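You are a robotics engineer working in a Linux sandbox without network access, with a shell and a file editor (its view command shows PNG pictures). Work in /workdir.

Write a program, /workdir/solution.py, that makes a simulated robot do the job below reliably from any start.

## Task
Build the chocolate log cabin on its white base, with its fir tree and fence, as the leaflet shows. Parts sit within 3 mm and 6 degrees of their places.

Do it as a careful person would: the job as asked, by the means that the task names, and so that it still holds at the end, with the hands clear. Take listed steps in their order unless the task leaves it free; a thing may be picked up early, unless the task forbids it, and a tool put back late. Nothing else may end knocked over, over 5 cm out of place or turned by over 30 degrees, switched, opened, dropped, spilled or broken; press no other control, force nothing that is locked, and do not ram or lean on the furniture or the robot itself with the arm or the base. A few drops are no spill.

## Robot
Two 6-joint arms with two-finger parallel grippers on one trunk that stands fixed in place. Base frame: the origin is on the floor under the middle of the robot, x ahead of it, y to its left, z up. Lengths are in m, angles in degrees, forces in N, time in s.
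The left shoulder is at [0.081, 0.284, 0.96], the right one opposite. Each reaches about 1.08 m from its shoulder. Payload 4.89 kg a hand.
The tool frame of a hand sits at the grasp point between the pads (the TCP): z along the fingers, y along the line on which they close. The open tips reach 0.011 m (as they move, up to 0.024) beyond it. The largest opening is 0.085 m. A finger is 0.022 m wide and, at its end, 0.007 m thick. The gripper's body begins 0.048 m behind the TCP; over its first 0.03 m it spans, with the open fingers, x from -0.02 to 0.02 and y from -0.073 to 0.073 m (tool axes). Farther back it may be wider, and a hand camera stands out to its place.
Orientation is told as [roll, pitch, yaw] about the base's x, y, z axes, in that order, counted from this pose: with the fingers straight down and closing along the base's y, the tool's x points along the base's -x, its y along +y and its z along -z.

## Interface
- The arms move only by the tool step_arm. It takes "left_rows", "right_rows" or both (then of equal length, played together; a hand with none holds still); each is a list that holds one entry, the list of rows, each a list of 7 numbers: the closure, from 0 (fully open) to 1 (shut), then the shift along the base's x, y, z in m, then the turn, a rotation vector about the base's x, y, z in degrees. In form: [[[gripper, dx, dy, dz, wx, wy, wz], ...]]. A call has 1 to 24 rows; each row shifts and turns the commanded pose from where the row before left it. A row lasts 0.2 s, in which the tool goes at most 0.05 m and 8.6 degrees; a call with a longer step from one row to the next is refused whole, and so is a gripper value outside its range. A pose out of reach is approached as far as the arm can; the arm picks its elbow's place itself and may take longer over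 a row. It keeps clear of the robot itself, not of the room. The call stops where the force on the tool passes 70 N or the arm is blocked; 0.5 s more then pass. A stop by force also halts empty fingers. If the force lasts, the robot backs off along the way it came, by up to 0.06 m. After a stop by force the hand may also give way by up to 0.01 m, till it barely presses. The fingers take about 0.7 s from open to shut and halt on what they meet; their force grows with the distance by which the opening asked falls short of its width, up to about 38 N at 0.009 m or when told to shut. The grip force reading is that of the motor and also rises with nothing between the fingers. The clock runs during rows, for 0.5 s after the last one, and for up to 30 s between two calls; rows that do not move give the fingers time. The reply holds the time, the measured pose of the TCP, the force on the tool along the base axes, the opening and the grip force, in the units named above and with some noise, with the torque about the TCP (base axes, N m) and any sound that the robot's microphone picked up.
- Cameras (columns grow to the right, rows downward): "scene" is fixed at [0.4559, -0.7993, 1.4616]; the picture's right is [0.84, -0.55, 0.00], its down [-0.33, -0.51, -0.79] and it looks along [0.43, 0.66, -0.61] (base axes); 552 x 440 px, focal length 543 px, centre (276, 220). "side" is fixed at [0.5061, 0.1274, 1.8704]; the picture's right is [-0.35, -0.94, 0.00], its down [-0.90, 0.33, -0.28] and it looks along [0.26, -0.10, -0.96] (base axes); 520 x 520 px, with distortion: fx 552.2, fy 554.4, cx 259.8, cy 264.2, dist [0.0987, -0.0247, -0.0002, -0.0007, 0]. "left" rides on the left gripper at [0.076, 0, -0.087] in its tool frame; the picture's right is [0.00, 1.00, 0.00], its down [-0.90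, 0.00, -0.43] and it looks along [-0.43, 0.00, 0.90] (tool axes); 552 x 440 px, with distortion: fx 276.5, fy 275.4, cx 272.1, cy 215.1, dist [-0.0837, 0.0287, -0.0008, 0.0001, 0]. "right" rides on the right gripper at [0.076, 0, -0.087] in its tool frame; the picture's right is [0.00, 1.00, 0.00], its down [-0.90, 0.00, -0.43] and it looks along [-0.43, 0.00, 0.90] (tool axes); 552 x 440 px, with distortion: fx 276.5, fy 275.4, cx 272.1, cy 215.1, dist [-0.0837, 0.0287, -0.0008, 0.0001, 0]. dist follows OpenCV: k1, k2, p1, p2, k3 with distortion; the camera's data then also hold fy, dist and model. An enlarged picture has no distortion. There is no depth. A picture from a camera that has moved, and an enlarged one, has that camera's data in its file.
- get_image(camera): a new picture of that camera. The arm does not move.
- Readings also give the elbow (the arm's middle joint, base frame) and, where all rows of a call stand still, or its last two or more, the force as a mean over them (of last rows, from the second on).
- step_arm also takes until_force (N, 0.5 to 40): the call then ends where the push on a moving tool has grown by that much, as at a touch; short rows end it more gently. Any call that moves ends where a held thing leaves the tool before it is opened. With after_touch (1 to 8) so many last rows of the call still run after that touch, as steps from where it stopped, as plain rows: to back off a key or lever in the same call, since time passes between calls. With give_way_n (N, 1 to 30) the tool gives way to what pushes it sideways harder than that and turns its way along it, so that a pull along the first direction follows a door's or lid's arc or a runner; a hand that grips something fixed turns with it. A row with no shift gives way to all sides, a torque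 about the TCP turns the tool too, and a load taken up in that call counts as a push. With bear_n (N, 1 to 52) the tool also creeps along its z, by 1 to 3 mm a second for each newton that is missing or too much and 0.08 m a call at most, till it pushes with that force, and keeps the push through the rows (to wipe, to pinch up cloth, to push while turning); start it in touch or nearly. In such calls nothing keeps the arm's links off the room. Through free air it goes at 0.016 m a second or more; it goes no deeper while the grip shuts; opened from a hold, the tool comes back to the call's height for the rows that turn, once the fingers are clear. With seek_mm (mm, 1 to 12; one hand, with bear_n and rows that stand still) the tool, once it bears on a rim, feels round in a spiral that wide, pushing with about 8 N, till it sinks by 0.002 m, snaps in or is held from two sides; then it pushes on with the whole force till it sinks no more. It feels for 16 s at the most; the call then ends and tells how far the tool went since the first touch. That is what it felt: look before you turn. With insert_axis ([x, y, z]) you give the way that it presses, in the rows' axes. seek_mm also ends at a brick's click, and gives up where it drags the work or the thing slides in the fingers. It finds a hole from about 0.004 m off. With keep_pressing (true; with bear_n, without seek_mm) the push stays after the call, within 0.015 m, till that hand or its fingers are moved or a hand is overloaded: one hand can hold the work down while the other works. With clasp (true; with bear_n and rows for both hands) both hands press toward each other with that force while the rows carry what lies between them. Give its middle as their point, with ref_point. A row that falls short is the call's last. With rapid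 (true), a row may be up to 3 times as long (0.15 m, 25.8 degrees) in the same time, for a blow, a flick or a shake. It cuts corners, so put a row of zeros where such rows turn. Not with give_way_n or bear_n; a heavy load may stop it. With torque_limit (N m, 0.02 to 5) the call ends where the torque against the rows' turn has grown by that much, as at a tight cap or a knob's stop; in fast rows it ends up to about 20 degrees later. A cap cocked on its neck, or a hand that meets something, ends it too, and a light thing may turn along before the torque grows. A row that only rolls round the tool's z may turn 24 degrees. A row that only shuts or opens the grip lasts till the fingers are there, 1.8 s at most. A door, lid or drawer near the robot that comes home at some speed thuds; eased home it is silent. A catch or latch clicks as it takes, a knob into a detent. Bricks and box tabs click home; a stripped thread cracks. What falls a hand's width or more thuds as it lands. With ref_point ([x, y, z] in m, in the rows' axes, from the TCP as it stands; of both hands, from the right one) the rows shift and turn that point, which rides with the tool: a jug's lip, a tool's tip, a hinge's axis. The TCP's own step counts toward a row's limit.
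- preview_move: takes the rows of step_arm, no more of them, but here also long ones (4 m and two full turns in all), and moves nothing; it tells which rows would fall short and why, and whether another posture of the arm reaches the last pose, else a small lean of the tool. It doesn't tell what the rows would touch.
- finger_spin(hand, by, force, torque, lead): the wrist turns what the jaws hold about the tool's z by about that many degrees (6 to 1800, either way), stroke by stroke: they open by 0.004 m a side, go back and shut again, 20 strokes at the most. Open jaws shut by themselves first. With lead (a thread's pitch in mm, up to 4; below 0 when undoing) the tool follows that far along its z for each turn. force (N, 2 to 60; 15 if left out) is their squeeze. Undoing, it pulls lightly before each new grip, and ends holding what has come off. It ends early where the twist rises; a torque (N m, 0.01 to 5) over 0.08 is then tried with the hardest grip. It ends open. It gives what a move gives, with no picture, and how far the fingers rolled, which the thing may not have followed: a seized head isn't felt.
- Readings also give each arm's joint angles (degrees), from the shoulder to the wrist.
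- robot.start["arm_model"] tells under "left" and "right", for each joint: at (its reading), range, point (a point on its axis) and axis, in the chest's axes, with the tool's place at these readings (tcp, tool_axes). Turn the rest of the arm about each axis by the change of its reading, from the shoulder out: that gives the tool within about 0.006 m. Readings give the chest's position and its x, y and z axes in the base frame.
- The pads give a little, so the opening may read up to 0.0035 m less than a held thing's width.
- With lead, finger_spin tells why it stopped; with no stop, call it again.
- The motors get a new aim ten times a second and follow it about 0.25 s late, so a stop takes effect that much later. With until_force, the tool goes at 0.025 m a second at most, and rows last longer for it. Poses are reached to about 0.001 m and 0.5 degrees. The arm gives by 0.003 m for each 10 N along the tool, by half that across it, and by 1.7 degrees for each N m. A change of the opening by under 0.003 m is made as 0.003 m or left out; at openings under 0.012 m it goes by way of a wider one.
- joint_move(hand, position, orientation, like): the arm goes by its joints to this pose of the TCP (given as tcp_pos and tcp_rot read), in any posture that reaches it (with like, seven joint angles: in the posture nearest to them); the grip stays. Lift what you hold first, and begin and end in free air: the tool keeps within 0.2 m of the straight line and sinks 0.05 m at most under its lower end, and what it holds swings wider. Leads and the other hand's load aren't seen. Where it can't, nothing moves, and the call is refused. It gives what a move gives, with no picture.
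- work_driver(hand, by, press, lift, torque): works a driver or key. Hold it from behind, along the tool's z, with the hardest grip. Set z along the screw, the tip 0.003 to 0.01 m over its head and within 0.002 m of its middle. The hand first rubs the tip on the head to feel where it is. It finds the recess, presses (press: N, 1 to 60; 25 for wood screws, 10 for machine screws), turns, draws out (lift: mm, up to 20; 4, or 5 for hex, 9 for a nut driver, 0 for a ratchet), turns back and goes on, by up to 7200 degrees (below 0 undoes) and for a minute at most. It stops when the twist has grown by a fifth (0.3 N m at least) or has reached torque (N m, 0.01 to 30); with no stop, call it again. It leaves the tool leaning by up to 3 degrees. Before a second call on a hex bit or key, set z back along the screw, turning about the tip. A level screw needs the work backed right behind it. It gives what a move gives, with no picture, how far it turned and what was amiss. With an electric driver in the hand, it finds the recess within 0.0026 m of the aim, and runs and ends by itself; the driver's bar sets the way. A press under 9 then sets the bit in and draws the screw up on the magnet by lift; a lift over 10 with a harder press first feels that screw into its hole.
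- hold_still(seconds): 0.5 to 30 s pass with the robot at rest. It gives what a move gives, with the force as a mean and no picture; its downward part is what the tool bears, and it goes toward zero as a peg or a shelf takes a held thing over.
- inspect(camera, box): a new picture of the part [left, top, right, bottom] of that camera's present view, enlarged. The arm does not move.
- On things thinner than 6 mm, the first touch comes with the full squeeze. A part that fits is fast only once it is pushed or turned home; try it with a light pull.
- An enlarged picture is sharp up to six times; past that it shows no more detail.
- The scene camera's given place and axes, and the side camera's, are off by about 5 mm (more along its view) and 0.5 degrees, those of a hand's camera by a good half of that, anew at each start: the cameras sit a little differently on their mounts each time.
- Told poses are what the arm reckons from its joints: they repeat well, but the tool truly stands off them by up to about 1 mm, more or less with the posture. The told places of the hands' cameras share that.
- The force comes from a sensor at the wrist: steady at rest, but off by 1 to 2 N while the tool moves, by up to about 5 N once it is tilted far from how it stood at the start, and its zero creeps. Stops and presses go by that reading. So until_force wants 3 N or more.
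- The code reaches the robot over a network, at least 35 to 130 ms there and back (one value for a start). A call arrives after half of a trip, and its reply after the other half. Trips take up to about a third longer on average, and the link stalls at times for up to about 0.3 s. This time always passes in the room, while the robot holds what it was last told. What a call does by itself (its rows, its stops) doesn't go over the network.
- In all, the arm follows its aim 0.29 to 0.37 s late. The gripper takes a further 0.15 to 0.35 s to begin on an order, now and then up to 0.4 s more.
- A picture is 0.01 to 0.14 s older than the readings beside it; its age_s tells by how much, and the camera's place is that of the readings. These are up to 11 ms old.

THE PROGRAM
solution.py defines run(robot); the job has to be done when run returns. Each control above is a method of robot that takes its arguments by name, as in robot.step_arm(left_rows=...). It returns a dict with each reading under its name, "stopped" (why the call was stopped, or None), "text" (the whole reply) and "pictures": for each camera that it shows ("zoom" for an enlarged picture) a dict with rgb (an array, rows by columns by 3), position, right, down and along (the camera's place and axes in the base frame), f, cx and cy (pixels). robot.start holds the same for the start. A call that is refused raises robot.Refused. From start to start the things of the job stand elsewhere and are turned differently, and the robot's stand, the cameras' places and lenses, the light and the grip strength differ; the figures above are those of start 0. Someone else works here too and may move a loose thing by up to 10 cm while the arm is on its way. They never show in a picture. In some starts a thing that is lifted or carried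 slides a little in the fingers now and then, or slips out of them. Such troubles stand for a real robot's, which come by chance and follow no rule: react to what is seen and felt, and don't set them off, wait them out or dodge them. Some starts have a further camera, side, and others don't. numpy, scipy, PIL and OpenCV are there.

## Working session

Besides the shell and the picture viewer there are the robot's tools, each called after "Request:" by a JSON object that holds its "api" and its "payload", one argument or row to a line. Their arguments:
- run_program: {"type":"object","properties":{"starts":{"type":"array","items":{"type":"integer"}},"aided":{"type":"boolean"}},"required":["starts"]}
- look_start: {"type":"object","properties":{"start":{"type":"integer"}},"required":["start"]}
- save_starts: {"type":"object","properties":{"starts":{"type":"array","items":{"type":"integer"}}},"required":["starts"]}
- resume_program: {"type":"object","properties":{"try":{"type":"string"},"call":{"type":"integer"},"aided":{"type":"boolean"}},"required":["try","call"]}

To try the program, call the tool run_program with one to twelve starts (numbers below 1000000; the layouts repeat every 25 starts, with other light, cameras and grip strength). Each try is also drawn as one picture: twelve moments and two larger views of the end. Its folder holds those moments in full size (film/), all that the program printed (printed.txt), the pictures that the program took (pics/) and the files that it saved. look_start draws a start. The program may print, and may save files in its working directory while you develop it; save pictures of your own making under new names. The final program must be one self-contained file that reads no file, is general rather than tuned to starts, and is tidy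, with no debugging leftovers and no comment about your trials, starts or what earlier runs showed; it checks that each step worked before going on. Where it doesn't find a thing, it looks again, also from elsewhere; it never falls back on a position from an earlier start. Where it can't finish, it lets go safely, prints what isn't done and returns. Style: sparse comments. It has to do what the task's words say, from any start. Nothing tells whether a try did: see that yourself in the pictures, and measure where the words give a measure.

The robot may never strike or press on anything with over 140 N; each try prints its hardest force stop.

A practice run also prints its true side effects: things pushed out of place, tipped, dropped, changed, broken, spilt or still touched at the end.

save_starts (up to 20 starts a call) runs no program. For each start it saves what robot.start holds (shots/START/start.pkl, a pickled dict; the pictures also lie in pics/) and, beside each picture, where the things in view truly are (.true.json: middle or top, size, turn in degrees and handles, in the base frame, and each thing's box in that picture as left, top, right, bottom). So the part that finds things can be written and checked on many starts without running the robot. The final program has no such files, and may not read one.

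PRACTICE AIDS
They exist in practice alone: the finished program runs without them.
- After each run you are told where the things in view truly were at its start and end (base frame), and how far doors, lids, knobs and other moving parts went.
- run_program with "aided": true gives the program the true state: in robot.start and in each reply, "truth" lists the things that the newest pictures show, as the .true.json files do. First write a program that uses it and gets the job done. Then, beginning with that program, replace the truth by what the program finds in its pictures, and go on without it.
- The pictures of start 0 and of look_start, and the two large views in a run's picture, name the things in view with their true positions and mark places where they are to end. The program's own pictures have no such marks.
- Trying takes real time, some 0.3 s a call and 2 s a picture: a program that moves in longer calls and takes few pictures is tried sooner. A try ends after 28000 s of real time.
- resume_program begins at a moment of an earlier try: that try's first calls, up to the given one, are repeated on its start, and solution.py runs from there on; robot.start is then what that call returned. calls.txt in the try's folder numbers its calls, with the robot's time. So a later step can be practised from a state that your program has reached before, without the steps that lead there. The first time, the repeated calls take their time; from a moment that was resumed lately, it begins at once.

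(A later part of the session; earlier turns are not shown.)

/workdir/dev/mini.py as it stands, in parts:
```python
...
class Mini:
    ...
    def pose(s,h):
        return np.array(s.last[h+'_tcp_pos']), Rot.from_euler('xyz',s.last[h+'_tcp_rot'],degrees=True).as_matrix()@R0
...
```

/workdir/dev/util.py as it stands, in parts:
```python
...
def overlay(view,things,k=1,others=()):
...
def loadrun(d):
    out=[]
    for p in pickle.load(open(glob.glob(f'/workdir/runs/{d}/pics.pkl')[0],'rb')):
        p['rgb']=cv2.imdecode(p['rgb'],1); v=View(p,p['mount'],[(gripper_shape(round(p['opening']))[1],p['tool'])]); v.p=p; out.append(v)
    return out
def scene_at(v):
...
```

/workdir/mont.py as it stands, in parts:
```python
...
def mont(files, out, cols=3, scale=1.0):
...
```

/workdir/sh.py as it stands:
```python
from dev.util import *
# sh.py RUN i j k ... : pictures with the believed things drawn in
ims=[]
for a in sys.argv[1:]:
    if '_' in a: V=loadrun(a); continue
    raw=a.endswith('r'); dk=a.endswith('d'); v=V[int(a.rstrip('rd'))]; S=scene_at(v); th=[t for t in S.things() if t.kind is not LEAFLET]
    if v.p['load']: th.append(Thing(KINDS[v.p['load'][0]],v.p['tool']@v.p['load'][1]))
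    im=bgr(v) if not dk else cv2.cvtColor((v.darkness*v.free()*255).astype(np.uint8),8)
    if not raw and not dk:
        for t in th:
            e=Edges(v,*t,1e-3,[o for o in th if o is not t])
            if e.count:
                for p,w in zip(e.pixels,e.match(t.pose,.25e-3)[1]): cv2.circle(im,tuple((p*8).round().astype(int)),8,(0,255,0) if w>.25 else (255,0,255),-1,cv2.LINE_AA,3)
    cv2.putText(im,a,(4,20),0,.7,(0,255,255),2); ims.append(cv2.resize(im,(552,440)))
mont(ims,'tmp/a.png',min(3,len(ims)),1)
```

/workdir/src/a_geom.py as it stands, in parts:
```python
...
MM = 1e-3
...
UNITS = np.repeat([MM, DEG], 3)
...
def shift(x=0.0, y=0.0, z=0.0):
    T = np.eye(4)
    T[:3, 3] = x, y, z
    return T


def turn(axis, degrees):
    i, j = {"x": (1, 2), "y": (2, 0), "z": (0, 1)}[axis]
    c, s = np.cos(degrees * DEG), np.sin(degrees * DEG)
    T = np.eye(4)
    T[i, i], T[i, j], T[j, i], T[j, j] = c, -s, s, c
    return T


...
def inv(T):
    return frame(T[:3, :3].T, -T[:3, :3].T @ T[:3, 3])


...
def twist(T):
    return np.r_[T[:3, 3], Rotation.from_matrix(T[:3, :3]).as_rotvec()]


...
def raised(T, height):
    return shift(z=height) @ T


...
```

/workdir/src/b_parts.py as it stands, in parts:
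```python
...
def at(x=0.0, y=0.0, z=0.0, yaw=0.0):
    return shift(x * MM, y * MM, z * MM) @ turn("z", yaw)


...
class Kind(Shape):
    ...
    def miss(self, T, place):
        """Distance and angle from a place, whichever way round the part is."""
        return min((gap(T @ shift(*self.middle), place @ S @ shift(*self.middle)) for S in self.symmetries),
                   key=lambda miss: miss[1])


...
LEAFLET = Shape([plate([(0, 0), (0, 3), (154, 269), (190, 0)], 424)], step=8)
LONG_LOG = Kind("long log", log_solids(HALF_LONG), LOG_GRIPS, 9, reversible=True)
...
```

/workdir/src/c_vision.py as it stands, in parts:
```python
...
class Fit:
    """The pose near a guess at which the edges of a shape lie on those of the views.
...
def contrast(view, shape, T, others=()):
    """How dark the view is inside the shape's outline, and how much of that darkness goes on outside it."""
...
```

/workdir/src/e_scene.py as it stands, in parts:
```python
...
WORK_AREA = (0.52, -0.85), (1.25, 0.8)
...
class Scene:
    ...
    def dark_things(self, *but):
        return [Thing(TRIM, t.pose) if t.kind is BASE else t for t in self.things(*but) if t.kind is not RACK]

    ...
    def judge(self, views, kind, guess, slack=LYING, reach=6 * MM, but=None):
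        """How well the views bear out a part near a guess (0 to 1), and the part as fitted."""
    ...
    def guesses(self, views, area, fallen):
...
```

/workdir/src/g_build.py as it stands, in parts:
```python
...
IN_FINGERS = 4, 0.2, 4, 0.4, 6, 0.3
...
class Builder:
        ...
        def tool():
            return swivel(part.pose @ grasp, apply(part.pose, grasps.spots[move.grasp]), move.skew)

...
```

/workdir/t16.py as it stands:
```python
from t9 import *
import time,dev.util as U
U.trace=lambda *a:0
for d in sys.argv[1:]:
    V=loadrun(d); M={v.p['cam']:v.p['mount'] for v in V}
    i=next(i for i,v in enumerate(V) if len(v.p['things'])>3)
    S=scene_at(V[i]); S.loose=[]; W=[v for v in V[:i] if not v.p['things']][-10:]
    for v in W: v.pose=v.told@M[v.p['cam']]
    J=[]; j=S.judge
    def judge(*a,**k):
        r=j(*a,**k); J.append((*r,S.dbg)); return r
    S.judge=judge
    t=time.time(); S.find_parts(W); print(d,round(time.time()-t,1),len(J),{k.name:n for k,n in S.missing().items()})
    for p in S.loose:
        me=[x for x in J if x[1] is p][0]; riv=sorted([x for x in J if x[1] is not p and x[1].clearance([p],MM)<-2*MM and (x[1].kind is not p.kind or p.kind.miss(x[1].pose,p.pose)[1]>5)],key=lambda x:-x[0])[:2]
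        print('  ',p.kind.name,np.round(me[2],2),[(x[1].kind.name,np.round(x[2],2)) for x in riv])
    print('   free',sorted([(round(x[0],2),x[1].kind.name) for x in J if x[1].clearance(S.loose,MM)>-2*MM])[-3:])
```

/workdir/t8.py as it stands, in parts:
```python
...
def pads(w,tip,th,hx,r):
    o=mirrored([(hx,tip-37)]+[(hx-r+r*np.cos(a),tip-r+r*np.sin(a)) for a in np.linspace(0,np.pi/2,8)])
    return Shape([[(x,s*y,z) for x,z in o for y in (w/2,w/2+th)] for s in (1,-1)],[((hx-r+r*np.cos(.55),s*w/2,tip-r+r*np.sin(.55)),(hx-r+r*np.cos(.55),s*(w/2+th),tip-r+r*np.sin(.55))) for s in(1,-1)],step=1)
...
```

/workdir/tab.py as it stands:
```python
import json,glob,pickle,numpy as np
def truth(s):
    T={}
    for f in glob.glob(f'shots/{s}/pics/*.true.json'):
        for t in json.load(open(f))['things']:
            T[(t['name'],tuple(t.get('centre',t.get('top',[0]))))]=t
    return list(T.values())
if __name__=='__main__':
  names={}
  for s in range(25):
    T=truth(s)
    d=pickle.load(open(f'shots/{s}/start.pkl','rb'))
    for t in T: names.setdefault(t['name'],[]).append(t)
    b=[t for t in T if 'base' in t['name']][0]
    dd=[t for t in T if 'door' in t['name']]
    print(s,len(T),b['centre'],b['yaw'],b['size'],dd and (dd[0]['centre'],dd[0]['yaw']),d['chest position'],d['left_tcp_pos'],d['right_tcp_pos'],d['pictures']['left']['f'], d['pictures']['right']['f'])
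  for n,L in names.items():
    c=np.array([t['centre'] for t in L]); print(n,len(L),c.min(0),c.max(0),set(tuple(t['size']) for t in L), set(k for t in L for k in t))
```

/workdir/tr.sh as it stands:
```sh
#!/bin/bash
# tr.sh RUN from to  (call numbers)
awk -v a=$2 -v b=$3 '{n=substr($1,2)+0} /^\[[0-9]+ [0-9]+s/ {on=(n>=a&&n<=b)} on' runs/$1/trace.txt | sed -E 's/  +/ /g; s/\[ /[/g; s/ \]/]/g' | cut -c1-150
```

View /workdir/tmp/a.png

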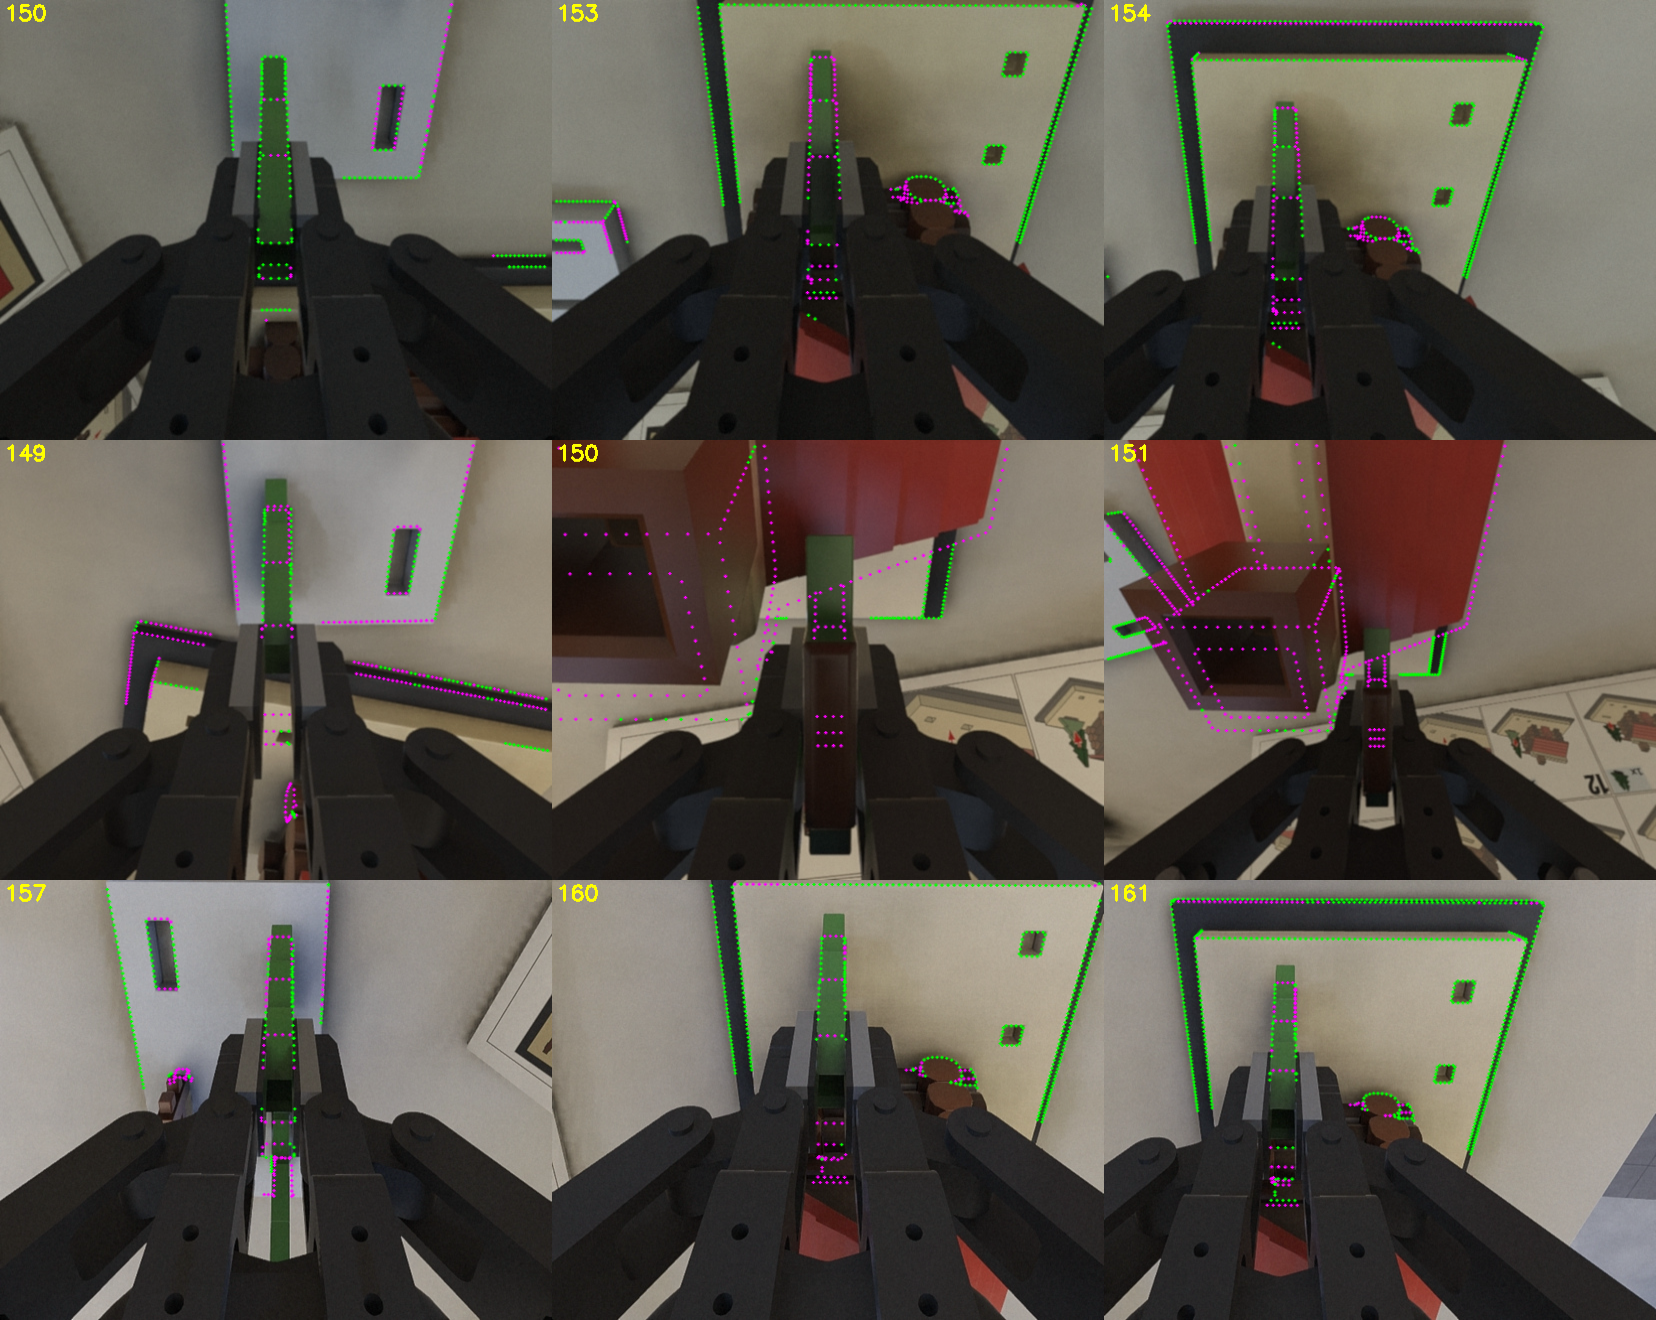

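```bash
cd /workdir && cat > t25.py <<'E'
from dev.util import *
import time
for a in sys.argv[1:]:
    if '_' in a: V=loadrun(a); continue
    v=V[int(a)]; kind=KINDS[v.p['load'][0]]; tool=v.p['tool']; L=v.p['load'][1]; pads=at(z=15); out=[]; t=time.time()
    for dz in range(-4,36,4):
        for pitch in (-8,0,8):
            g=raised(tool@pads@turn('y',pitch)@inv(pads)@L,-dz*MM)
            f=Fit([v],kind,g,IN_FINGERS,3*MM,about=tool@pads); d=twist(inv(tool@pads)@f.pose@inv(L)@pads)/UNITS
            if all(np.linalg.norm((d-o[2])[[0,2,4]])>2.5 or f.score>o[0] for o in out):
                out=[o for o in out if np.linalg.norm((d-o[2])[[0,2,4]])>2.5]+[(f.score,f.count,d)]
    print(a,kind.name,round(time.time()-t,1),' '.join(f"{s:.2f}/{n}({d[0]:.0f},{d[2]:.0f},{d[4]:.0f})" for s,n,d in sorted(out,key=lambda o:-o[0])[:6]))
E
OMP_NUM_THREADS=1 python t25.py 013_start0 150 151 153 155 013_start1 149 013_start2 157 158 160 162; for r in runs/013_start{0,1,2,4,9,20,23} runs/012_start{8,18}; do echo $r; awk '/MOVE/{m=$4" "$5" "$6} / load /{s=$0; gsub(/[\[\]]/," ",s); n=split(s,a," "); if (a[12]>2||a[12]<-2||a[10]>2||a[10]<-2||a[14]>2||a[14]<-2||a[5]<0.3) print "  ",m,a[3],a[5],a[6],a[7],a[8],"|",a[10],a[12],a[14]}' $r/trace.txt | grep -v lower; done
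```

```text
150 lower tree half 0.2 0.63/84(-1,1,1) 0.55/78(0,2,-3) 0.55/82(1,3,-6) 0.52/82(1,6,-9) 0.52/84(-1,-1,3) 0.52/94(0,-2,1)
151 lower tree half 0.2 0.40/66(-2,7,8) 0.37/86(1,-4,-4) 0.36/85(1,-0,3) 0.36/72(-1,12,-1) 0.35/83(1,-2,-7) 0.35/66(-2,9,6)
153 lower tree half 0.2 0.31/91(2,-5,-4) 0.29/82(3,6,-6) 0.28/83(2,10,-7) 0.28/85(2,1,-0) 0.27/75(0,7,-0) 0.26/89(2,-1,2)
155 lower tree half 0.2 0.37/75(-0,8,1) 0.37/84(1,10,-6) 0.37/83(1,14,-8) 0.37/83(2,7,-4) 0.37/77(-1,14,-3) 0.37/92(0,4,6)
149 lower tree half 0.2 0.49/78(5,24,0) 0.44/76(3,22,5) 0.43/83(7,28,-6) 0.43/74(2,13,10) 0.41/74(4,19,-6) 0.41/74(2,17,8)
157 lower tree half 0.2 0.65/74(-1,16,0) 0.54/74(-0,13,1) 0.53/80(0,20,-7) 0.52/78(0,17,-4) 0.51/68(-2,16,5) 0.51/80(0,23,-9)
158 lower tree half 0.2 0.70/76(3,13,2) 0.62/70(1,16,3) 0.58/68(0,12,9) 0.56/74(2,17,-1) 0.53/72(1,10,2) 0.53/70(0,7,1)
160 lower tree half 0.2 0.63/76(4,13,0) 0.52/72(2,7,1) 0.51/74(3,11,2) 0.49/62(1,14,8) 0.48/62(1,11,11) 0.46/68(1,1,-0)
162 lower tree half 0.2 0.64/76(3,11,0) 0.52/70(2,8,7) 0.51/71(1,7,2) 0.48/62(1,11,8) 0.47/76(2,4,-5) 0.47/74(3,16,-1)
runs/013_start0
   MOVE long log p65 0.31 0.31 0.29 0.31 | -1.81 2.08 -1.28
   MOVE gable left p109 0.46 0.53 0.45 0.53 | -0.05 6.66 -0.2
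   MOVE roof right p136 0.55 0.55 0.55 0.55 | -0.61 2.16 0.07
runs/013_start1
   MOVE long log p87 0.4 0.4 0.3 0.31 | 0.49 -0.39 -2.74
runs/013_start2
   MOVE short log p79 0.67 0.67 0.66 0.67 | -1.86 2.04 0.16
   MOVE roof right p144 0.61 0.61 0.61 0.61 | 0.02 4.22 0.13
runs/013_start4
   MOVE gable left p115 0.36 0.36 0.36 0.36 | -1.28 0.51 -2.48
   MOVE chimney right p140 0.62 0.62 0.62 0.62 | 0.86 -3.31 -2.83
runs/013_start9
   MOVE gable left p129 0.36 0.36 0.36 0.36 | -0.44 0.15 -2.78
   MOVE gable left p130 0.37 0.37 0.37 0.37 | 0.33 -0.07 2.06
   MOVE roof right p146 0.55 0.56 0.56 0.56 | -0.46 2.02 0.
runs/013_start20
runs/013_start23
   MOVE gable left p144 0.42 0.42 0.42 0.42 | -2.87 5.24 -1.62
runs/012_start8
   MOVE 9 long p94 0.41 0.41 0.4 0.41 | 2.85 -2.32 -4.45
   MOVE 9 long p96 0.43 0.43 0.42 0.42 | 1.05 -0.91 -4.65
   MOVE 9 long p98 0.42 0.42 0.42 0.3 | 0.47 -0.89 -4.26
   MOVE 9 long p100 0.3 0.4 0.4 0.26 | -0.59 0.85 -4.88
runs/012_start18
   MOVE 7 short p80 0.42 0.42 0.42 0.42 | 0.85 0.5 -2.19
   MOVE 9 long p93 0.55 0.55 0.26 0.36 | -3.3 4.75 0.24
   MOVE 10 gable p105 0.36 0.47 0.36 0.47 | 0.84 4.21 -0.07
   MOVE 17 fence p163 0.57 0.62 0.63 0.58 | -0.36 3.94 -1.55
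```

```bash
cd /workdir && OMP_NUM_THREADS=1 python t25.py 012_start8 93 94 96 98 100; ./tr.sh 012_start8 262 310; python sh.py 013_start0 150r 151r 159r 012_start8 93 96 100
```

```text
93 long log 0.2 0.40/232(-1,1,1) 0.38/234(-2,2,3) 0.38/226(2,-1,-4) 0.37/225(4,-2,-7) 0.37/228(0,-1,-1) 0.32/228(-8,-2,1)
94 long log 0.3 0.41/226(3,-3,-5) 0.39/230(1,-1,-2) 0.37/231(0,-0,-0) 0.33/229(4,-3,-1) 0.29/236(-4,4,6) 0.28/234(-4,2,5)
96 long log 0.2 0.43/225(2,-2,-6) 0.42/226(0,0,-3) 0.41/226(-1,1,-1) 0.33/228(1,-1,0) 0.33/227(2,-2,-2) 0.33/235(-5,5,6)
98 long log 0.3 0.42/227(-0,-0,-3) 0.41/225(-2,2,-1) 0.32/229(-6,6,5) 0.30/226(2,-2,-1) 0.28/230(-2,0,-11) 0.26/230(2,-2,7)
100 long log 0.3 0.41/230(-1,1,-4) 0.39/229(-3,3,-2) 0.31/222(-1,-1,-13) 0.31/230(-7,7,3) 0.29/226(-1,2,1) 0.28/225(-3,1,-11)
[265 374s p91] refit 0.65 [0.34 0.96] [-1.37 -0. 0.4 -0.06 -0.03 -0.09]
[266 377s p91] down [-0.5 -0.17 -0.22 -0. -0.12 -0.13] [-0.1 1.2 -1.9]
[267 377s p92] refit 0.49 [0.33 0.65] [-0.25 0.12 0.12 -0.05 -0. -0.1]
[269 380s p92] shut -0.2 14.4 [0.8 1.4 -1.8] [-0.21 -0. -0.36 0. -0.03 -0.]
[271 382s p93] load [0.4 0.4 0.4 0.4] 230 [-0.65 -0.07 0.87 -0.19 0.34 0.09] 17.6 14.6
[273 384s p94] load [0.41 0.41 0.4 0.41] 226 [2.85 -0.05 -2.32 -0.12 -4.45 0.01] 17.6 14.7
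[274 384s p95] fixture 0.81 662 [1.16 -0.23 0.52 -0.01 0.01 -0.07]
[278 389s p95] above [-0.25 -0.25 11.14 0.27 -0.11 -0.34] [-0.2 0.9 -2.6]
[279 391s p95] touch [0.64 0.23 3.46 -0.27 -0.21 0.21] [0.5 1.5 -2.5]
[282 393s p96] load [0.43 0.43 0.42 0.42] 226 [1.05 -0.05 -0.91 -0.11 -4.65 0.01] 17.9 14.7
[283 393s p97] fixture 0.79 640 [-0.02 -0.22 0.05 -0.01 -0.01 0.02]
[287 398s p97] above [-0.35 -0.05 11.05 0.09 0.04 0.02] [0. 1.7 -2.8]
[288 399s p97] touch [0.09 -0.07 2.61 -0.26 -0.16 0.07] [0.1 1.1 -1.3]
[291 402s p98] load [0.42 0.42 0.42 0.3] 231 [0.47 -0.02 -0.89 0.08 -4.26 -0.05] 17.9 14.8
[292 402s p99] fixture 0.76 618 [-0.17 0.13 0.11 -0.01 0.01 -0.]
[296 406s p99] above [-0.16 -0.06 10.93 0.21 0.3 0.19] [-0.5 2.1 0.2]
[297 407s p99] touch [0.08 0.48 5.16 0.02 -0.2 0.06] [0. 1. -0.4]
[300 409s p100] load [0.3 0.4 0.4 0.26] 230 [-0.59 0.05 0.85 0.2 -4.88 -0.09] 17.6 15.4
[301 409s p101] fixture 0.78 564 [0.2 -0.03 -0.11 -0.01 0.01 -0.01]
[305 413s p101] above [-0.67 -0.17 11.54 0.46 -0.02 -0.04] [-0.7 1.9 -2.3]
[306 415s p101] touch [0.27 -0. 1.88 -0.25 0.19 -0.] [-1. 1.9 -0.9]
[310 418s p103] fixture 0.78 464 [-0.09 -0.23 -0.1 0. 0.01 -0.06]
[310 418s p103] sits 9 [0.33 0.36 0.98 0.51 0.46] 267 [-0.25 -0.38 0.13 1.84 -1.68 0.15]
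[310 418s p103] MOVE 10 gable left 7.56 0 0.0 [902.26 248.18 761.36] to [893.36 -18.6 824.7] [0. 0. 1.] 18.0 11.85
```

View /workdir/tmp/a.png

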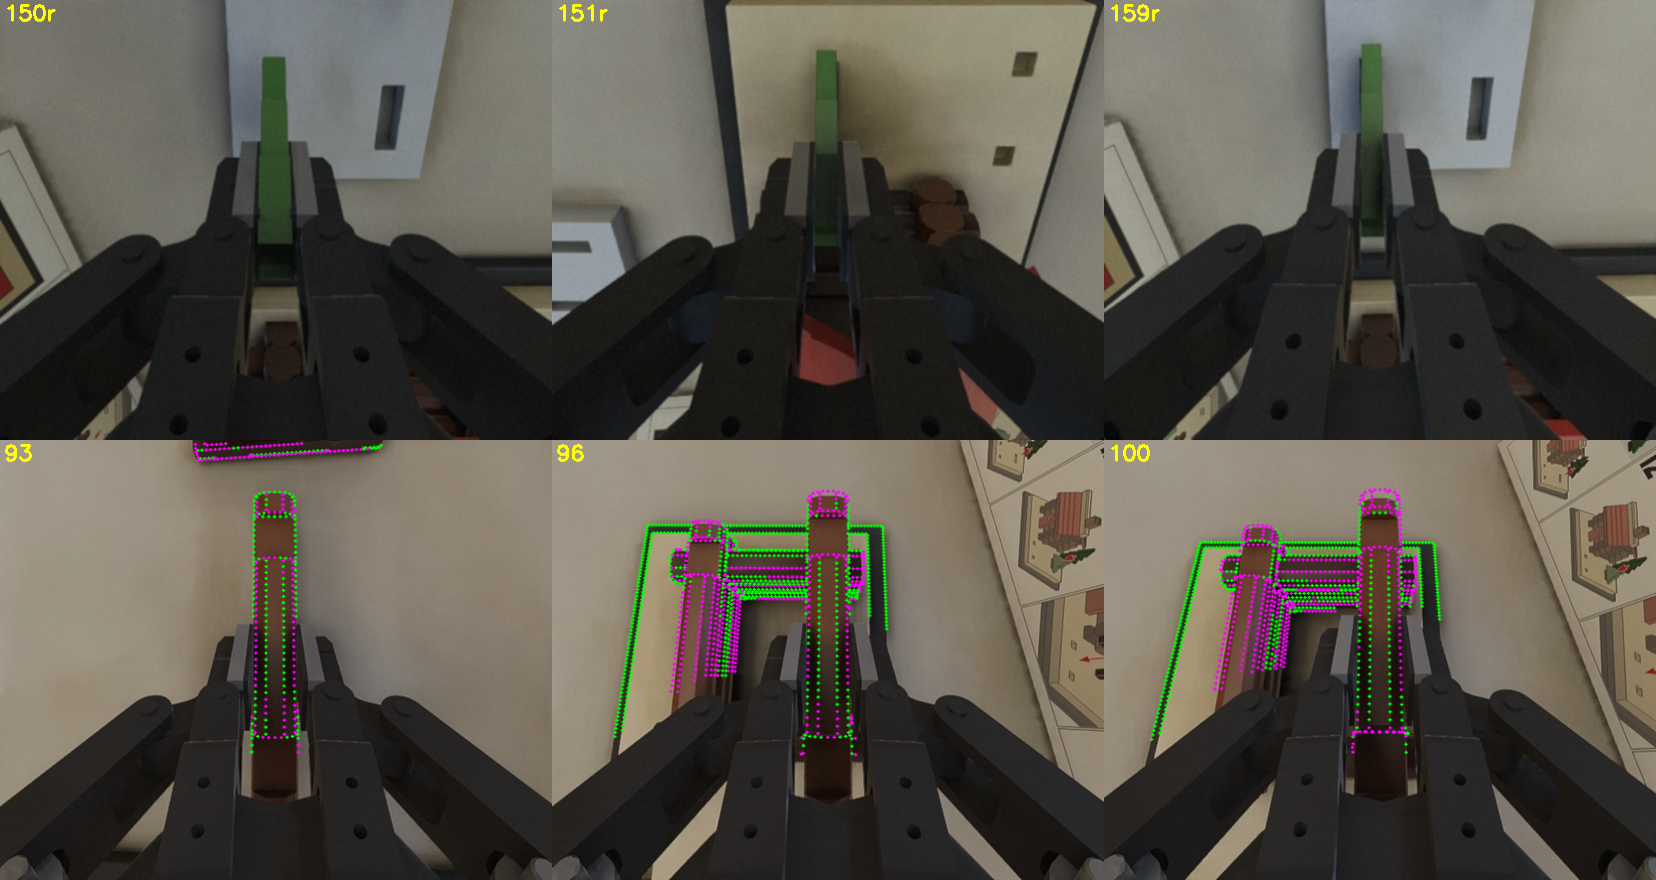

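```bash
cd /workdir && cat > t25.py <<'E'
from dev.util import *
import time
ims=[]
for a in sys.argv[1:]:
    if '_' in a: V=loadrun(a); continue
    v=V[int(a)]; kind=KINDS[v.p['load'][0]]; tool=v.p['tool']; L=v.p['load'][1]; pads=at(z=15); out=[]; t=time.time()
    for dz in range(-4,48,4):
        for dx in (-4,0,4):
            g=raised(tool@at(dx)@L,-dz*MM)
            f=Fit([v],kind,g,(4,.2,4,.4,.15,.3),3*MM,about=tool@pads); d=twist(inv(tool@pads)@f.pose@inv(L)@pads)/UNITS
            if all(np.linalg.norm((d-o[2])[[0,2,4]])>2.5 or f.score>o[0] for o in out):
                out=[o for o in out if np.linalg.norm((d-o[2])[[0,2,4]])>2.5]+[(f.score,f.count,d,f.pose)]
    out.sort(key=lambda o:-o[0])
    print(a,kind.name,round(time.time()-t,1),' '.join(f"{s:.2f}/{n}({d[0]:.1f},{d[2]:.1f},{d[4]:.0f})" for s,n,d,_ in out[:7]))
    ims.append(overlay(v,[(kind,out[0][3])],2)[0:760,400:700])
mont(ims,'tmp/a.png',len(ims),1)
E
OMP_NUM_THREADS=1 python t25.py 013_start0 150 151 159 013_start1 149 013_start2 157  012_start8 94
```

```text
150 lower tree half 0.2 0.62/84(-0.2,0.1,0) 0.50/92(0.9,-3.2,0) 0.49/70(-2.2,6.1,-0) 0.47/76(1.0,6.1,0) 0.46/94(-1.8,-5.1,-0) 0.45/82(3.1,8.3,-0) 0.45/84(5.8,22.3,0)
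151 lower tree half 0.2 0.40/66(-5.9,25.3,-0) 0.36/81(2.4,0.1,-0) 0.36/66(-4.1,19.6,0) 0.35/73(0.4,6.2,0) 0.35/70(-1.8,12.7,-0) 0.34/76(-4.0,44.9,-0) 0.32/88(-0.1,-4.4,-0)
159 lower tree half 0.2 0.39/89(1.2,6.5,-0) 0.37/94(-2.5,2.2,-0) 0.36/64(-6.4,12.6,0) 0.36/93(-0.2,0.1,0) 0.36/66(-7.3,32.3,-0) 0.35/94(2.6,1.9,0) 0.35/69(-8.4,35.9,-0)
149 lower tree half 0.2 0.50/78(4.7,23.3,-0) 0.42/78(5.5,19.2,0) 0.41/79(6.1,16.5,0) 0.40/76(1.8,22.1,0) 0.39/72(1.7,13.9,-0) 0.37/82(8.3,27.9,-0) 0.37/80(2.9,30.4,0)
157 lower tree half 0.2 0.65/74(-0.9,16.2,0) 0.52/78(0.4,12.0,0) 0.45/82(3.4,20.5,-0) 0.45/70(-2.9,22.7,-0) 0.44/78(1.0,23.4,-0) 0.44/68(-2.9,14.1,0) 0.43/70(-2.6,6.1,-0)
94 long log 0.3 0.37/229(0.1,-0.6,-0) 0.32/228(3.2,-2.9,-0) 0.22/238(-2.8,5.9,0) 0.20/232(-8.6,3.4,0) 0.19/244(-9.5,8.0,0) 0.17/249(-12.9,10.9,-0) 0.15/255(-10.9,15.1,-0)
```

View /workdir/tmp/a.png

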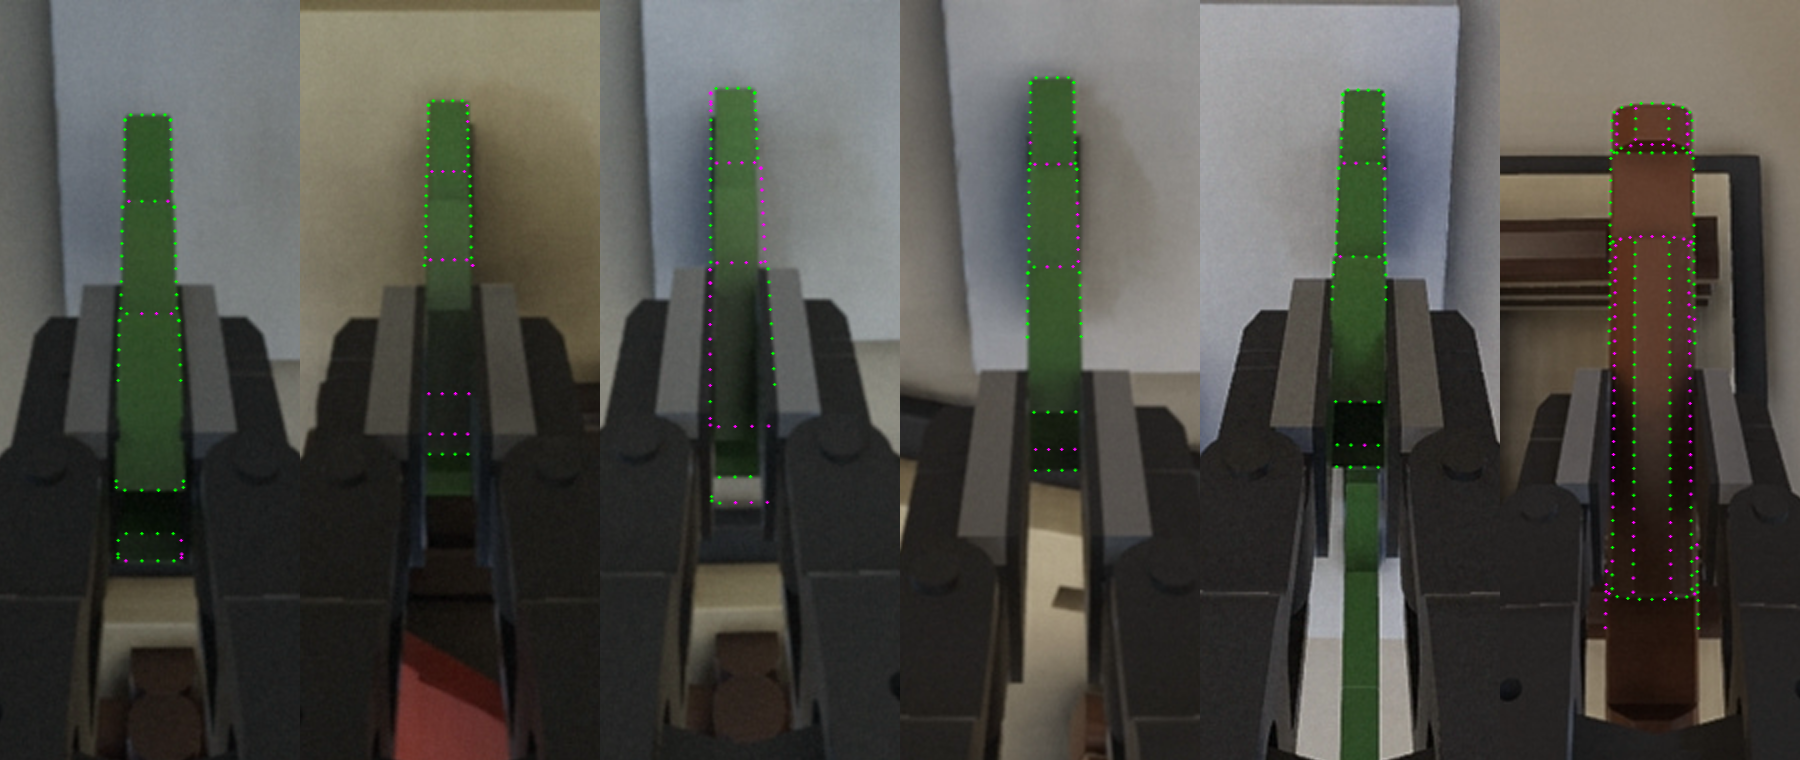

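```bash
cd /workdir && ./tr.sh 013_start9 575 590; ./tr.sh 013_start1 500 526; ./tr.sh 013_start4 285 305; ./tr.sh 013_start20 144 150;  python sh.py 013_start20 58 58d 60d 013_start23 4 4d 125
```

```text
[576 858s p178] fixture 0.8 385 [0.12 -0.06 0.18 -0.02 -0.01 -0.03]
[576 858s p178] sits 17 [0.59 0.6 0.97 0.38 0.76] 179 [-0.42 -0.03 0.19 0.19 -0.13 0.78]
[588 878s p183] fixture 0.63 3042 [0.45 0.05 -0.16 -0.28 0.11 0.01]
[588 878s p183] sits 17 [0.47 0.48 0.87 0.62 0.67] 1032 [-0.17 -0.13 -0.75 0.21 0.06 0.83]
[588 878s p183] sits 16 [0.52 0.53 0.95 0.49 0.17] 867 [-0.35 0.3 -0.39 0.09 0.06 0.16]
[588 878s p183] sits 15 [0.49 0.49 0.95 0.55 0.15] 839 [0.09 -0.32 -0.49 0.11 -0.09 0.]
[588 878s p183] sits 14 [0.59 0.59 0.95 0.36 0.52] 783 [0.01 -0.05 -0.38 -0.58 0.14 -0.48]
[588 878s p183] sits 13 [0.54 0.54 0.81 1.01 0.43] 2031 [0.52 0.79 -0.24 -0.12 -0.02 -0.42]
[588 878s p183] sits 12 [0. 0. 0.92 0. 0.] 0 [0. 0. 0. 0. 0. 0.]
[588 878s p183] SEARCH ['door']
[515 754s p172] fixture 0.45 2775 [0.99 0.07 -1. 0.68 -0.1 0.08]
[515 754s p172] fixture 0.42 1762 [0.36 0.48 -0.83 0.59 -0.05 -0.2]
[515 754s p172] SETBACK [852.95 -77.03 758.43]
[525 794s p177] fixture 0.5 3327 [-1.15 -0.21 1. -0.05 -0.08 -0.2]
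[525 794s p177] sits 14 [0.28 0.49 0.87 5.34 0.96] 820 [-4.95 -2. -0.27 -0.29 -0.06 -0.91]
[525 794s p177] sits 13 [0.32 0.44 0.79 4.97 0.94] 2511 [-4.87 -1.03 -0.45 -0.05 0.03 -0.94]
[525 794s p177] sits 12 [0.18 0.19 0.79 0.93 0.51] 514 [0.86 0.79 -0.45 -0.29 0.22 -1.05]
[525 794s p177] sits 11 [0.04 0.05 0.81 0.26 0.17] 1449 [0.27 0.07 0.74 -0.15 1.5 -0.56]
[525 794s p177] sits 10 [0.03 0.05 0.84 0.54 0.15] 1433 [0.32 1.79 -1.68 -0.11 -1.9 1.11]
[525 794s p177] sits 9 [0.09 0.11 0.84 0.51 0.89] 1854 [-2.46 -0.44 -0.05 -0.68 -0.42 -1.03]
[525 794s p177] sits 8 [0.05 0.11 0.82 3.87 1.87] 1864 [-3.44 -1.63 -0.68 1.52 0.05 -1.09]
[525 794s p177] sits 7 [0.04 0.06 0.88 0.65 0.29] 1545 [-0.76 2.26 -1.53 -0.34 -1.89 0.1]
[525 794s p177] sits 6 [0.04 0.05 0.9 0.45 0.2] 1557 [0.48 1.21 -1.72 -0.35 -2.36 -0.18]
[525 794s p177] sits 5 [0.07 0.08 0.88 0.62 0.41] 1848 [-2.78 -1.6 2.42 -2.05 0.12 1.88]
[525 794s p177] sits 4 [0.11 0.11 0.88 0.83 0.53] 1891 [-0.96 -0.62 1.11 1.33 -1.46 -0.42]
[525 794s p177] sits 3 [0.05 0.06 0.91 0.86 0.39] 1545 [-1.43 2.7 0.82 0.09 1.62 -0.76]
[525 794s p177] sits 2 [0.06 0.07 0.92 0.67 0.2] 1566 [0.11 1.92 -0.25 0.8 0.02 0.47]
[525 794s p177] sits 1 [0.08 0.09 0.86 0.96 1.02] 1872 [-1.81 0.18 -3.19 -4.13 1.9 0.43]
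[525 794s p177] sits 0 [0.1 0.12 0.96 0.74 0.52] 1904 [-0.79 -0.78 4.18 -1. -1.31 -0.23]
[525 794s p177] SEARCH ['long log', 'short log', 'gable', 'door', 'roof', 'chimney', 'lower tree half']
[287 454s p98] above [-0.02 -0.07 10.72 -0.22 0.07 0.29] [-0.5 0.6 0.3]
[288 456s p98] touch [0.01 0.48 -1. 0.18 -0.02 -0.21] [-0.4 0.5 1.7]
[292 459s p100] fixture 0.58 991 [0.45 0.26 -0.44 0.05 -0.04 0.1]
[292 459s p100] sits 9 [0.42 0.47 0.98 2.64 2.26] 331 [-2.49 -0.4 0.76 2.15 0.69 -0.1]
[292 459s p100] SETBACK [855.63 -118.01 815.48]
[305 487s p105] fixture 0.59 3972 [0.02 0.17 0.02 0.17 0.1 0.07]
[305 487s p105] sits 9 [0.39 0.39 0.94 1.58 0.52] 1833 [-1.52 -0.14 -0.74 1.15 0.06 -0.03]
[305 487s p105] sits 8 [0.4 0.4 0.96 0.8 0.27] 1774 [0.51 -0.39 -0.51 0.55 0.06 0.05]
[305 487s p105] MOVE gable left 6.88 0 0.0 [952.59 351.27 763.51] to [823.79 -72.94 824.5] [0. 0. 1.] 9.0 11.85
[147 252s p58] refit 0.53 [0.45 0.61] [0.8 0.74 -0.47 -0.05 0.26 -0.19]
[148 256s p58] down [-0.06 -1. -15.19 0.2 0.11 0.22] [0.3 0.2 0.9]
[148 256s p58] SETBACK [716.8 482.96 749.13]
```

View /workdir/tmp/a.png

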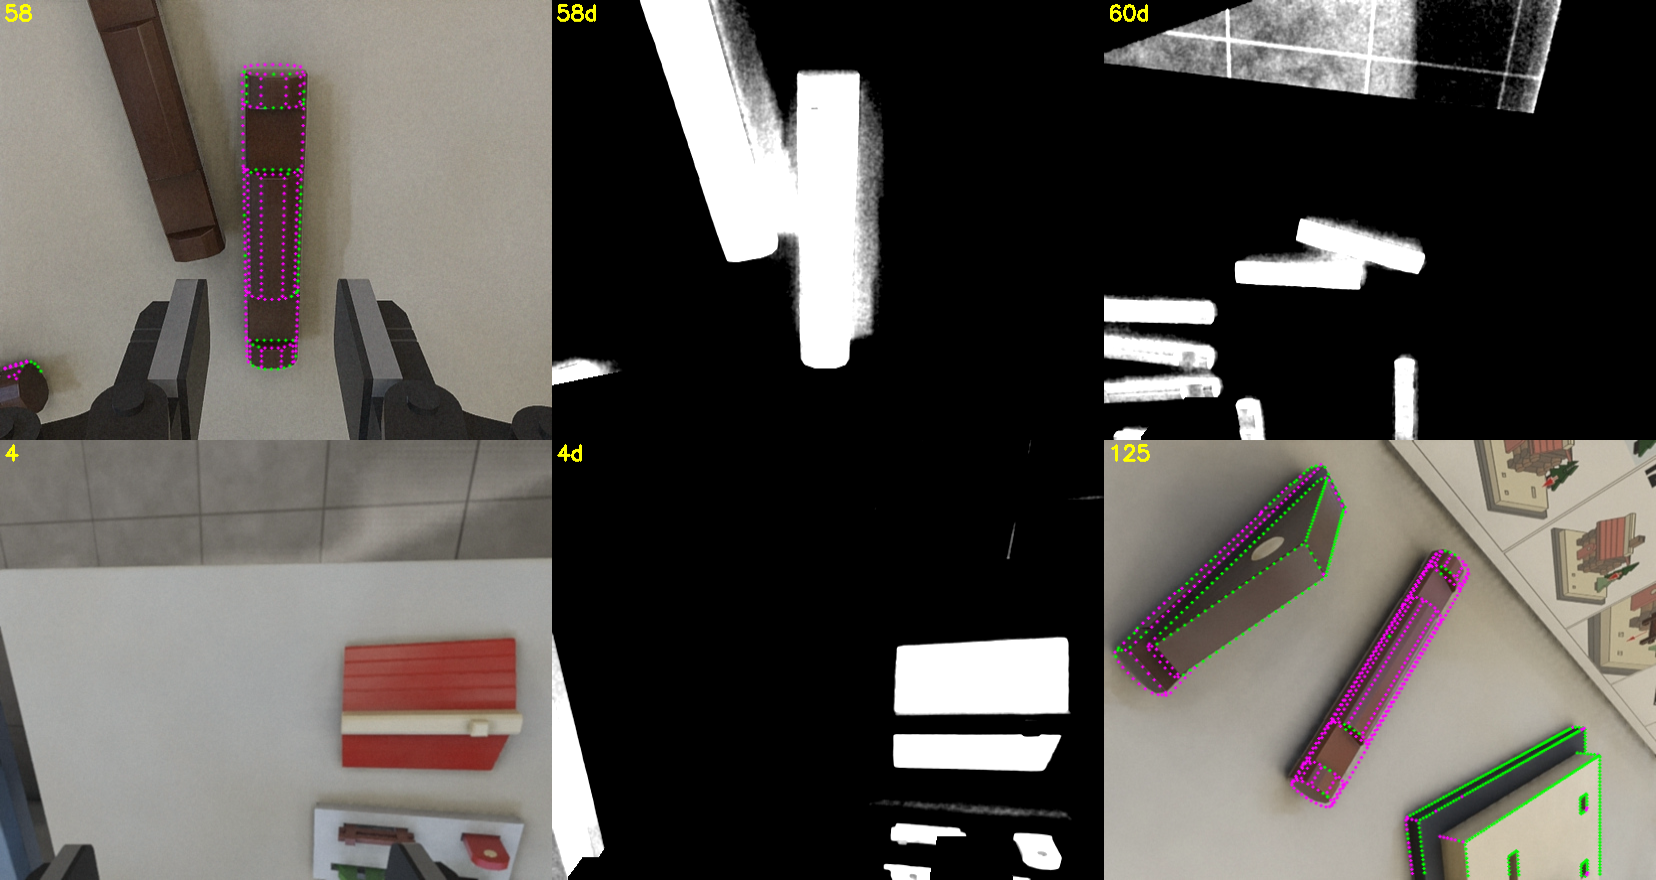

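```bash
cd /workdir && for r in runs/01[23]_start*; do echo -n "$r "; grep -E "\]   fixture" $r/trace.txt | awk '{print $5}' | sort -n | head -7 | tr '\n' ' '; echo; done; OMP_NUM_THREADS=1 python t16.py 013_start23 | sed 's/array//g; s/np.float64//g' | cut -c1-130 | tail -8; python sh.py 013_start23 2r 2d 7r 7d
```

```text
runs/012_start17 
runs/012_start18 0.53 0.55 0.56 0.56 0.57 0.57 0.58 
runs/012_start8 0.54 0.54 0.55 0.55 0.56 0.58 0.58 
runs/012_start9 0.08 0.5 0.53 0.58 0.59 0.61 0.61 
runs/013_start0 0.49 0.52 0.53 0.53 0.54 0.57 0.59 
runs/013_start1 0.24 0.25 0.3 0.35 0.36 0.37 0.37 
runs/013_start17 
runs/013_start2 0.55 0.57 0.58 0.59 0.59 0.6 0.6 
runs/013_start20 0.46 0.48 0.48 0.5 0.5 0.51 0.53 
runs/013_start23 0.5 0.51 0.52 0.55 0.55 0.56 0.56 
runs/013_start4 0.55 0.56 0.57 0.58 0.58 0.58 0.59 
runs/013_start9 0.06 0.51 0.51 0.52 0.55 0.56 0.57 
   long log [0.41 0.95] [('short log', ([0.37, 0.63])), ('gable', ([0.26, 0.52]))]
   short log [0.43 0.91] [('long log', ([0.3 , 0.75])), ('gable', ([0.23, 0.8 ]))]
   short log [0.47 0.85] [('long log', ([0.34, 0.72])), ('gable', ([0.31, 0.72]))]
   gable [0.42 0.9 ] [('short log', ([0.25, 0.43])), ('long log', ([0.19, 0.29]))]
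   gable [0.37 0.89] [('short log', ([0.29, 0.56])), ('long log', ([0.23, 0.4 ]))]
   long log [0.33 0.87] [('short log', ([0.28, 0.58])), ('chimney', ([0.32, 0.38]))]
   long log [0.32 0.61] [('short log', ([0.37, 0.51])), ('gable', ([0.24, 0.35]))]
   free [((0.25), 'long log'), ((0.25), 'long log'), ((0.33), 'short log')]
```

View /workdir/tmp/a.png

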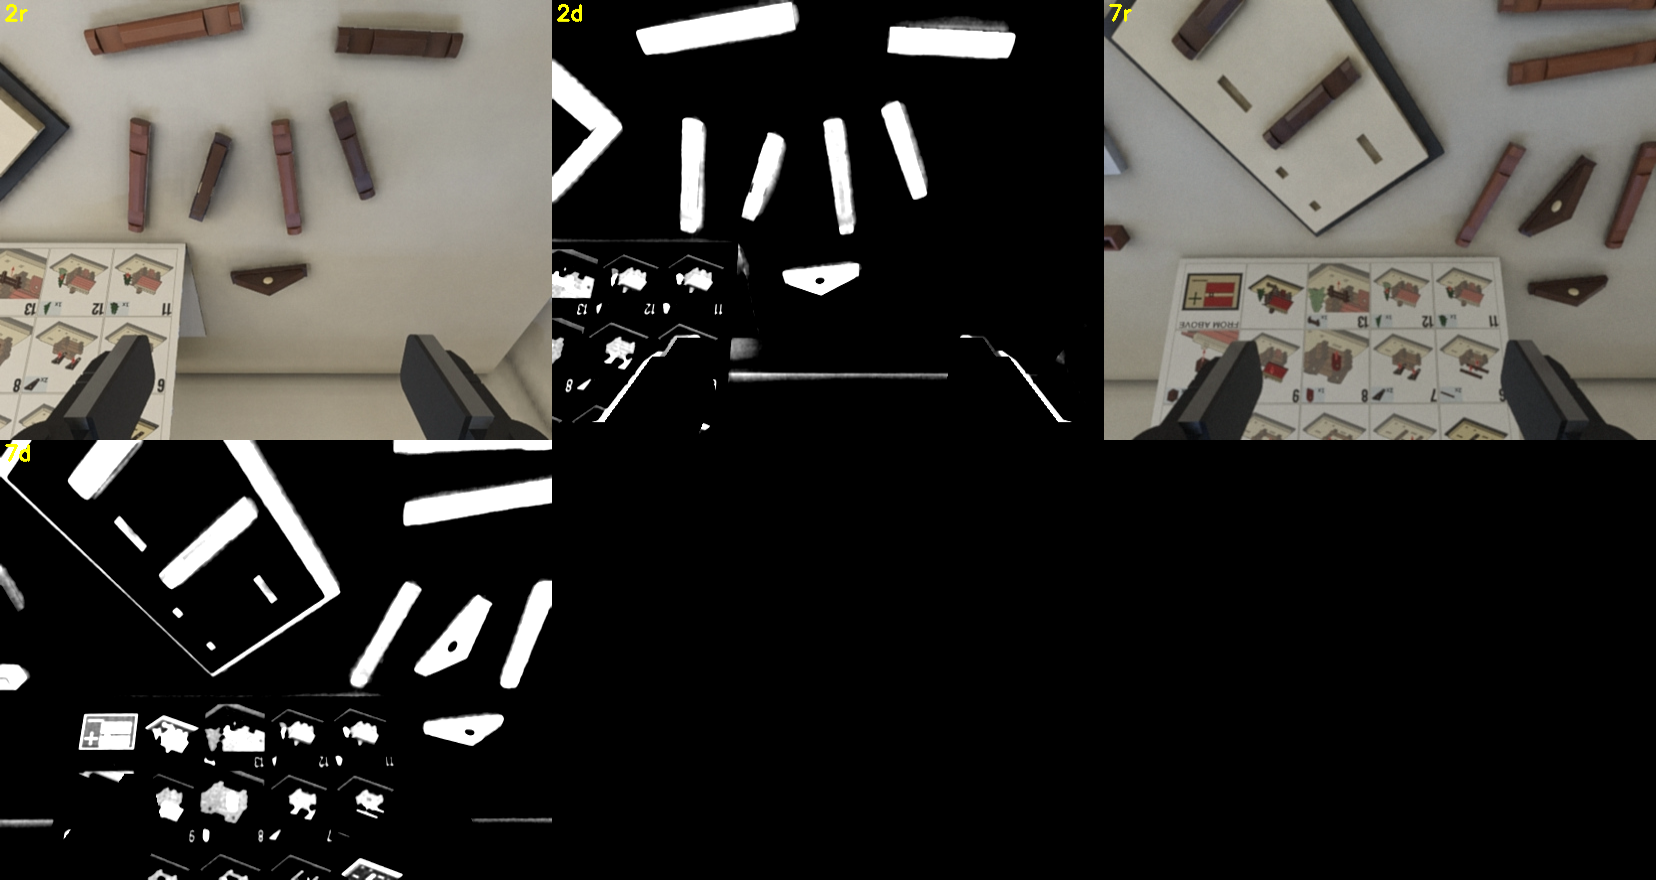

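```bash
cd /workdir && cat > t26.py <<'E'
from t9 import *
import time,dev.util as U
U.trace=lambda *a:0
V=loadrun('013_start23'); M={v.p['cam']:v.p['mount'] for v in V}
i=next(i for i,v in enumerate(V) if len(v.p['things'])>3)
S=scene_at(V[i]); W=[v for v in V[:i] if not v.p['things']][-10:]
for v in W: v.pose=v.told@M[v.p['cam']]
T=shift(.953,.091,.749)@turn('z',163); print(S.table,twist(S.fixtures[LEAFLET].pose)/UNITS)
m,t=S.judge(W,LONG_LOG,T); print(m,S.dbg,twist(inv(T)@t.pose)/UNITS)
for k,G,sl in S.guesses(W,WORK_AREA,()):
    if k.miss(G,T)[0]<.03: m,t=S.judge(W,k,G,sl); print(k.name,twist(inv(T)@G)/UNITS,m,S.dbg,twist(inv(T)@t.pose)/UNITS,[np.round(contrast(v,k,t.pose,S.dark_things()),2) for v in (W[2],W[7])])
E
OMP_NUM_THREADS=1 python t26.py
```

```text
0.7408417930795749 [ 925.   -838.77  740.      0.      0.     90.  ]
0.6248884211173357 (np.float64(0.39835949419908984), np.float64(0.8514173480355816)) [ 0.01 -0.21  0.75 -0.04 -0.18  0.03]
long log [-7.6  -0.43  0.74  0.    0.   -1.  ] 0.46282391487626906 (np.float64(0.3197636157886468), np.float64(0.6058842139638912)) [-7.71 -0.18  0.94 -0.02  0.01  0.05] [array([0.89, 0.33], dtype=float32), array([0.88, 0.22], dtype=float32)]
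```

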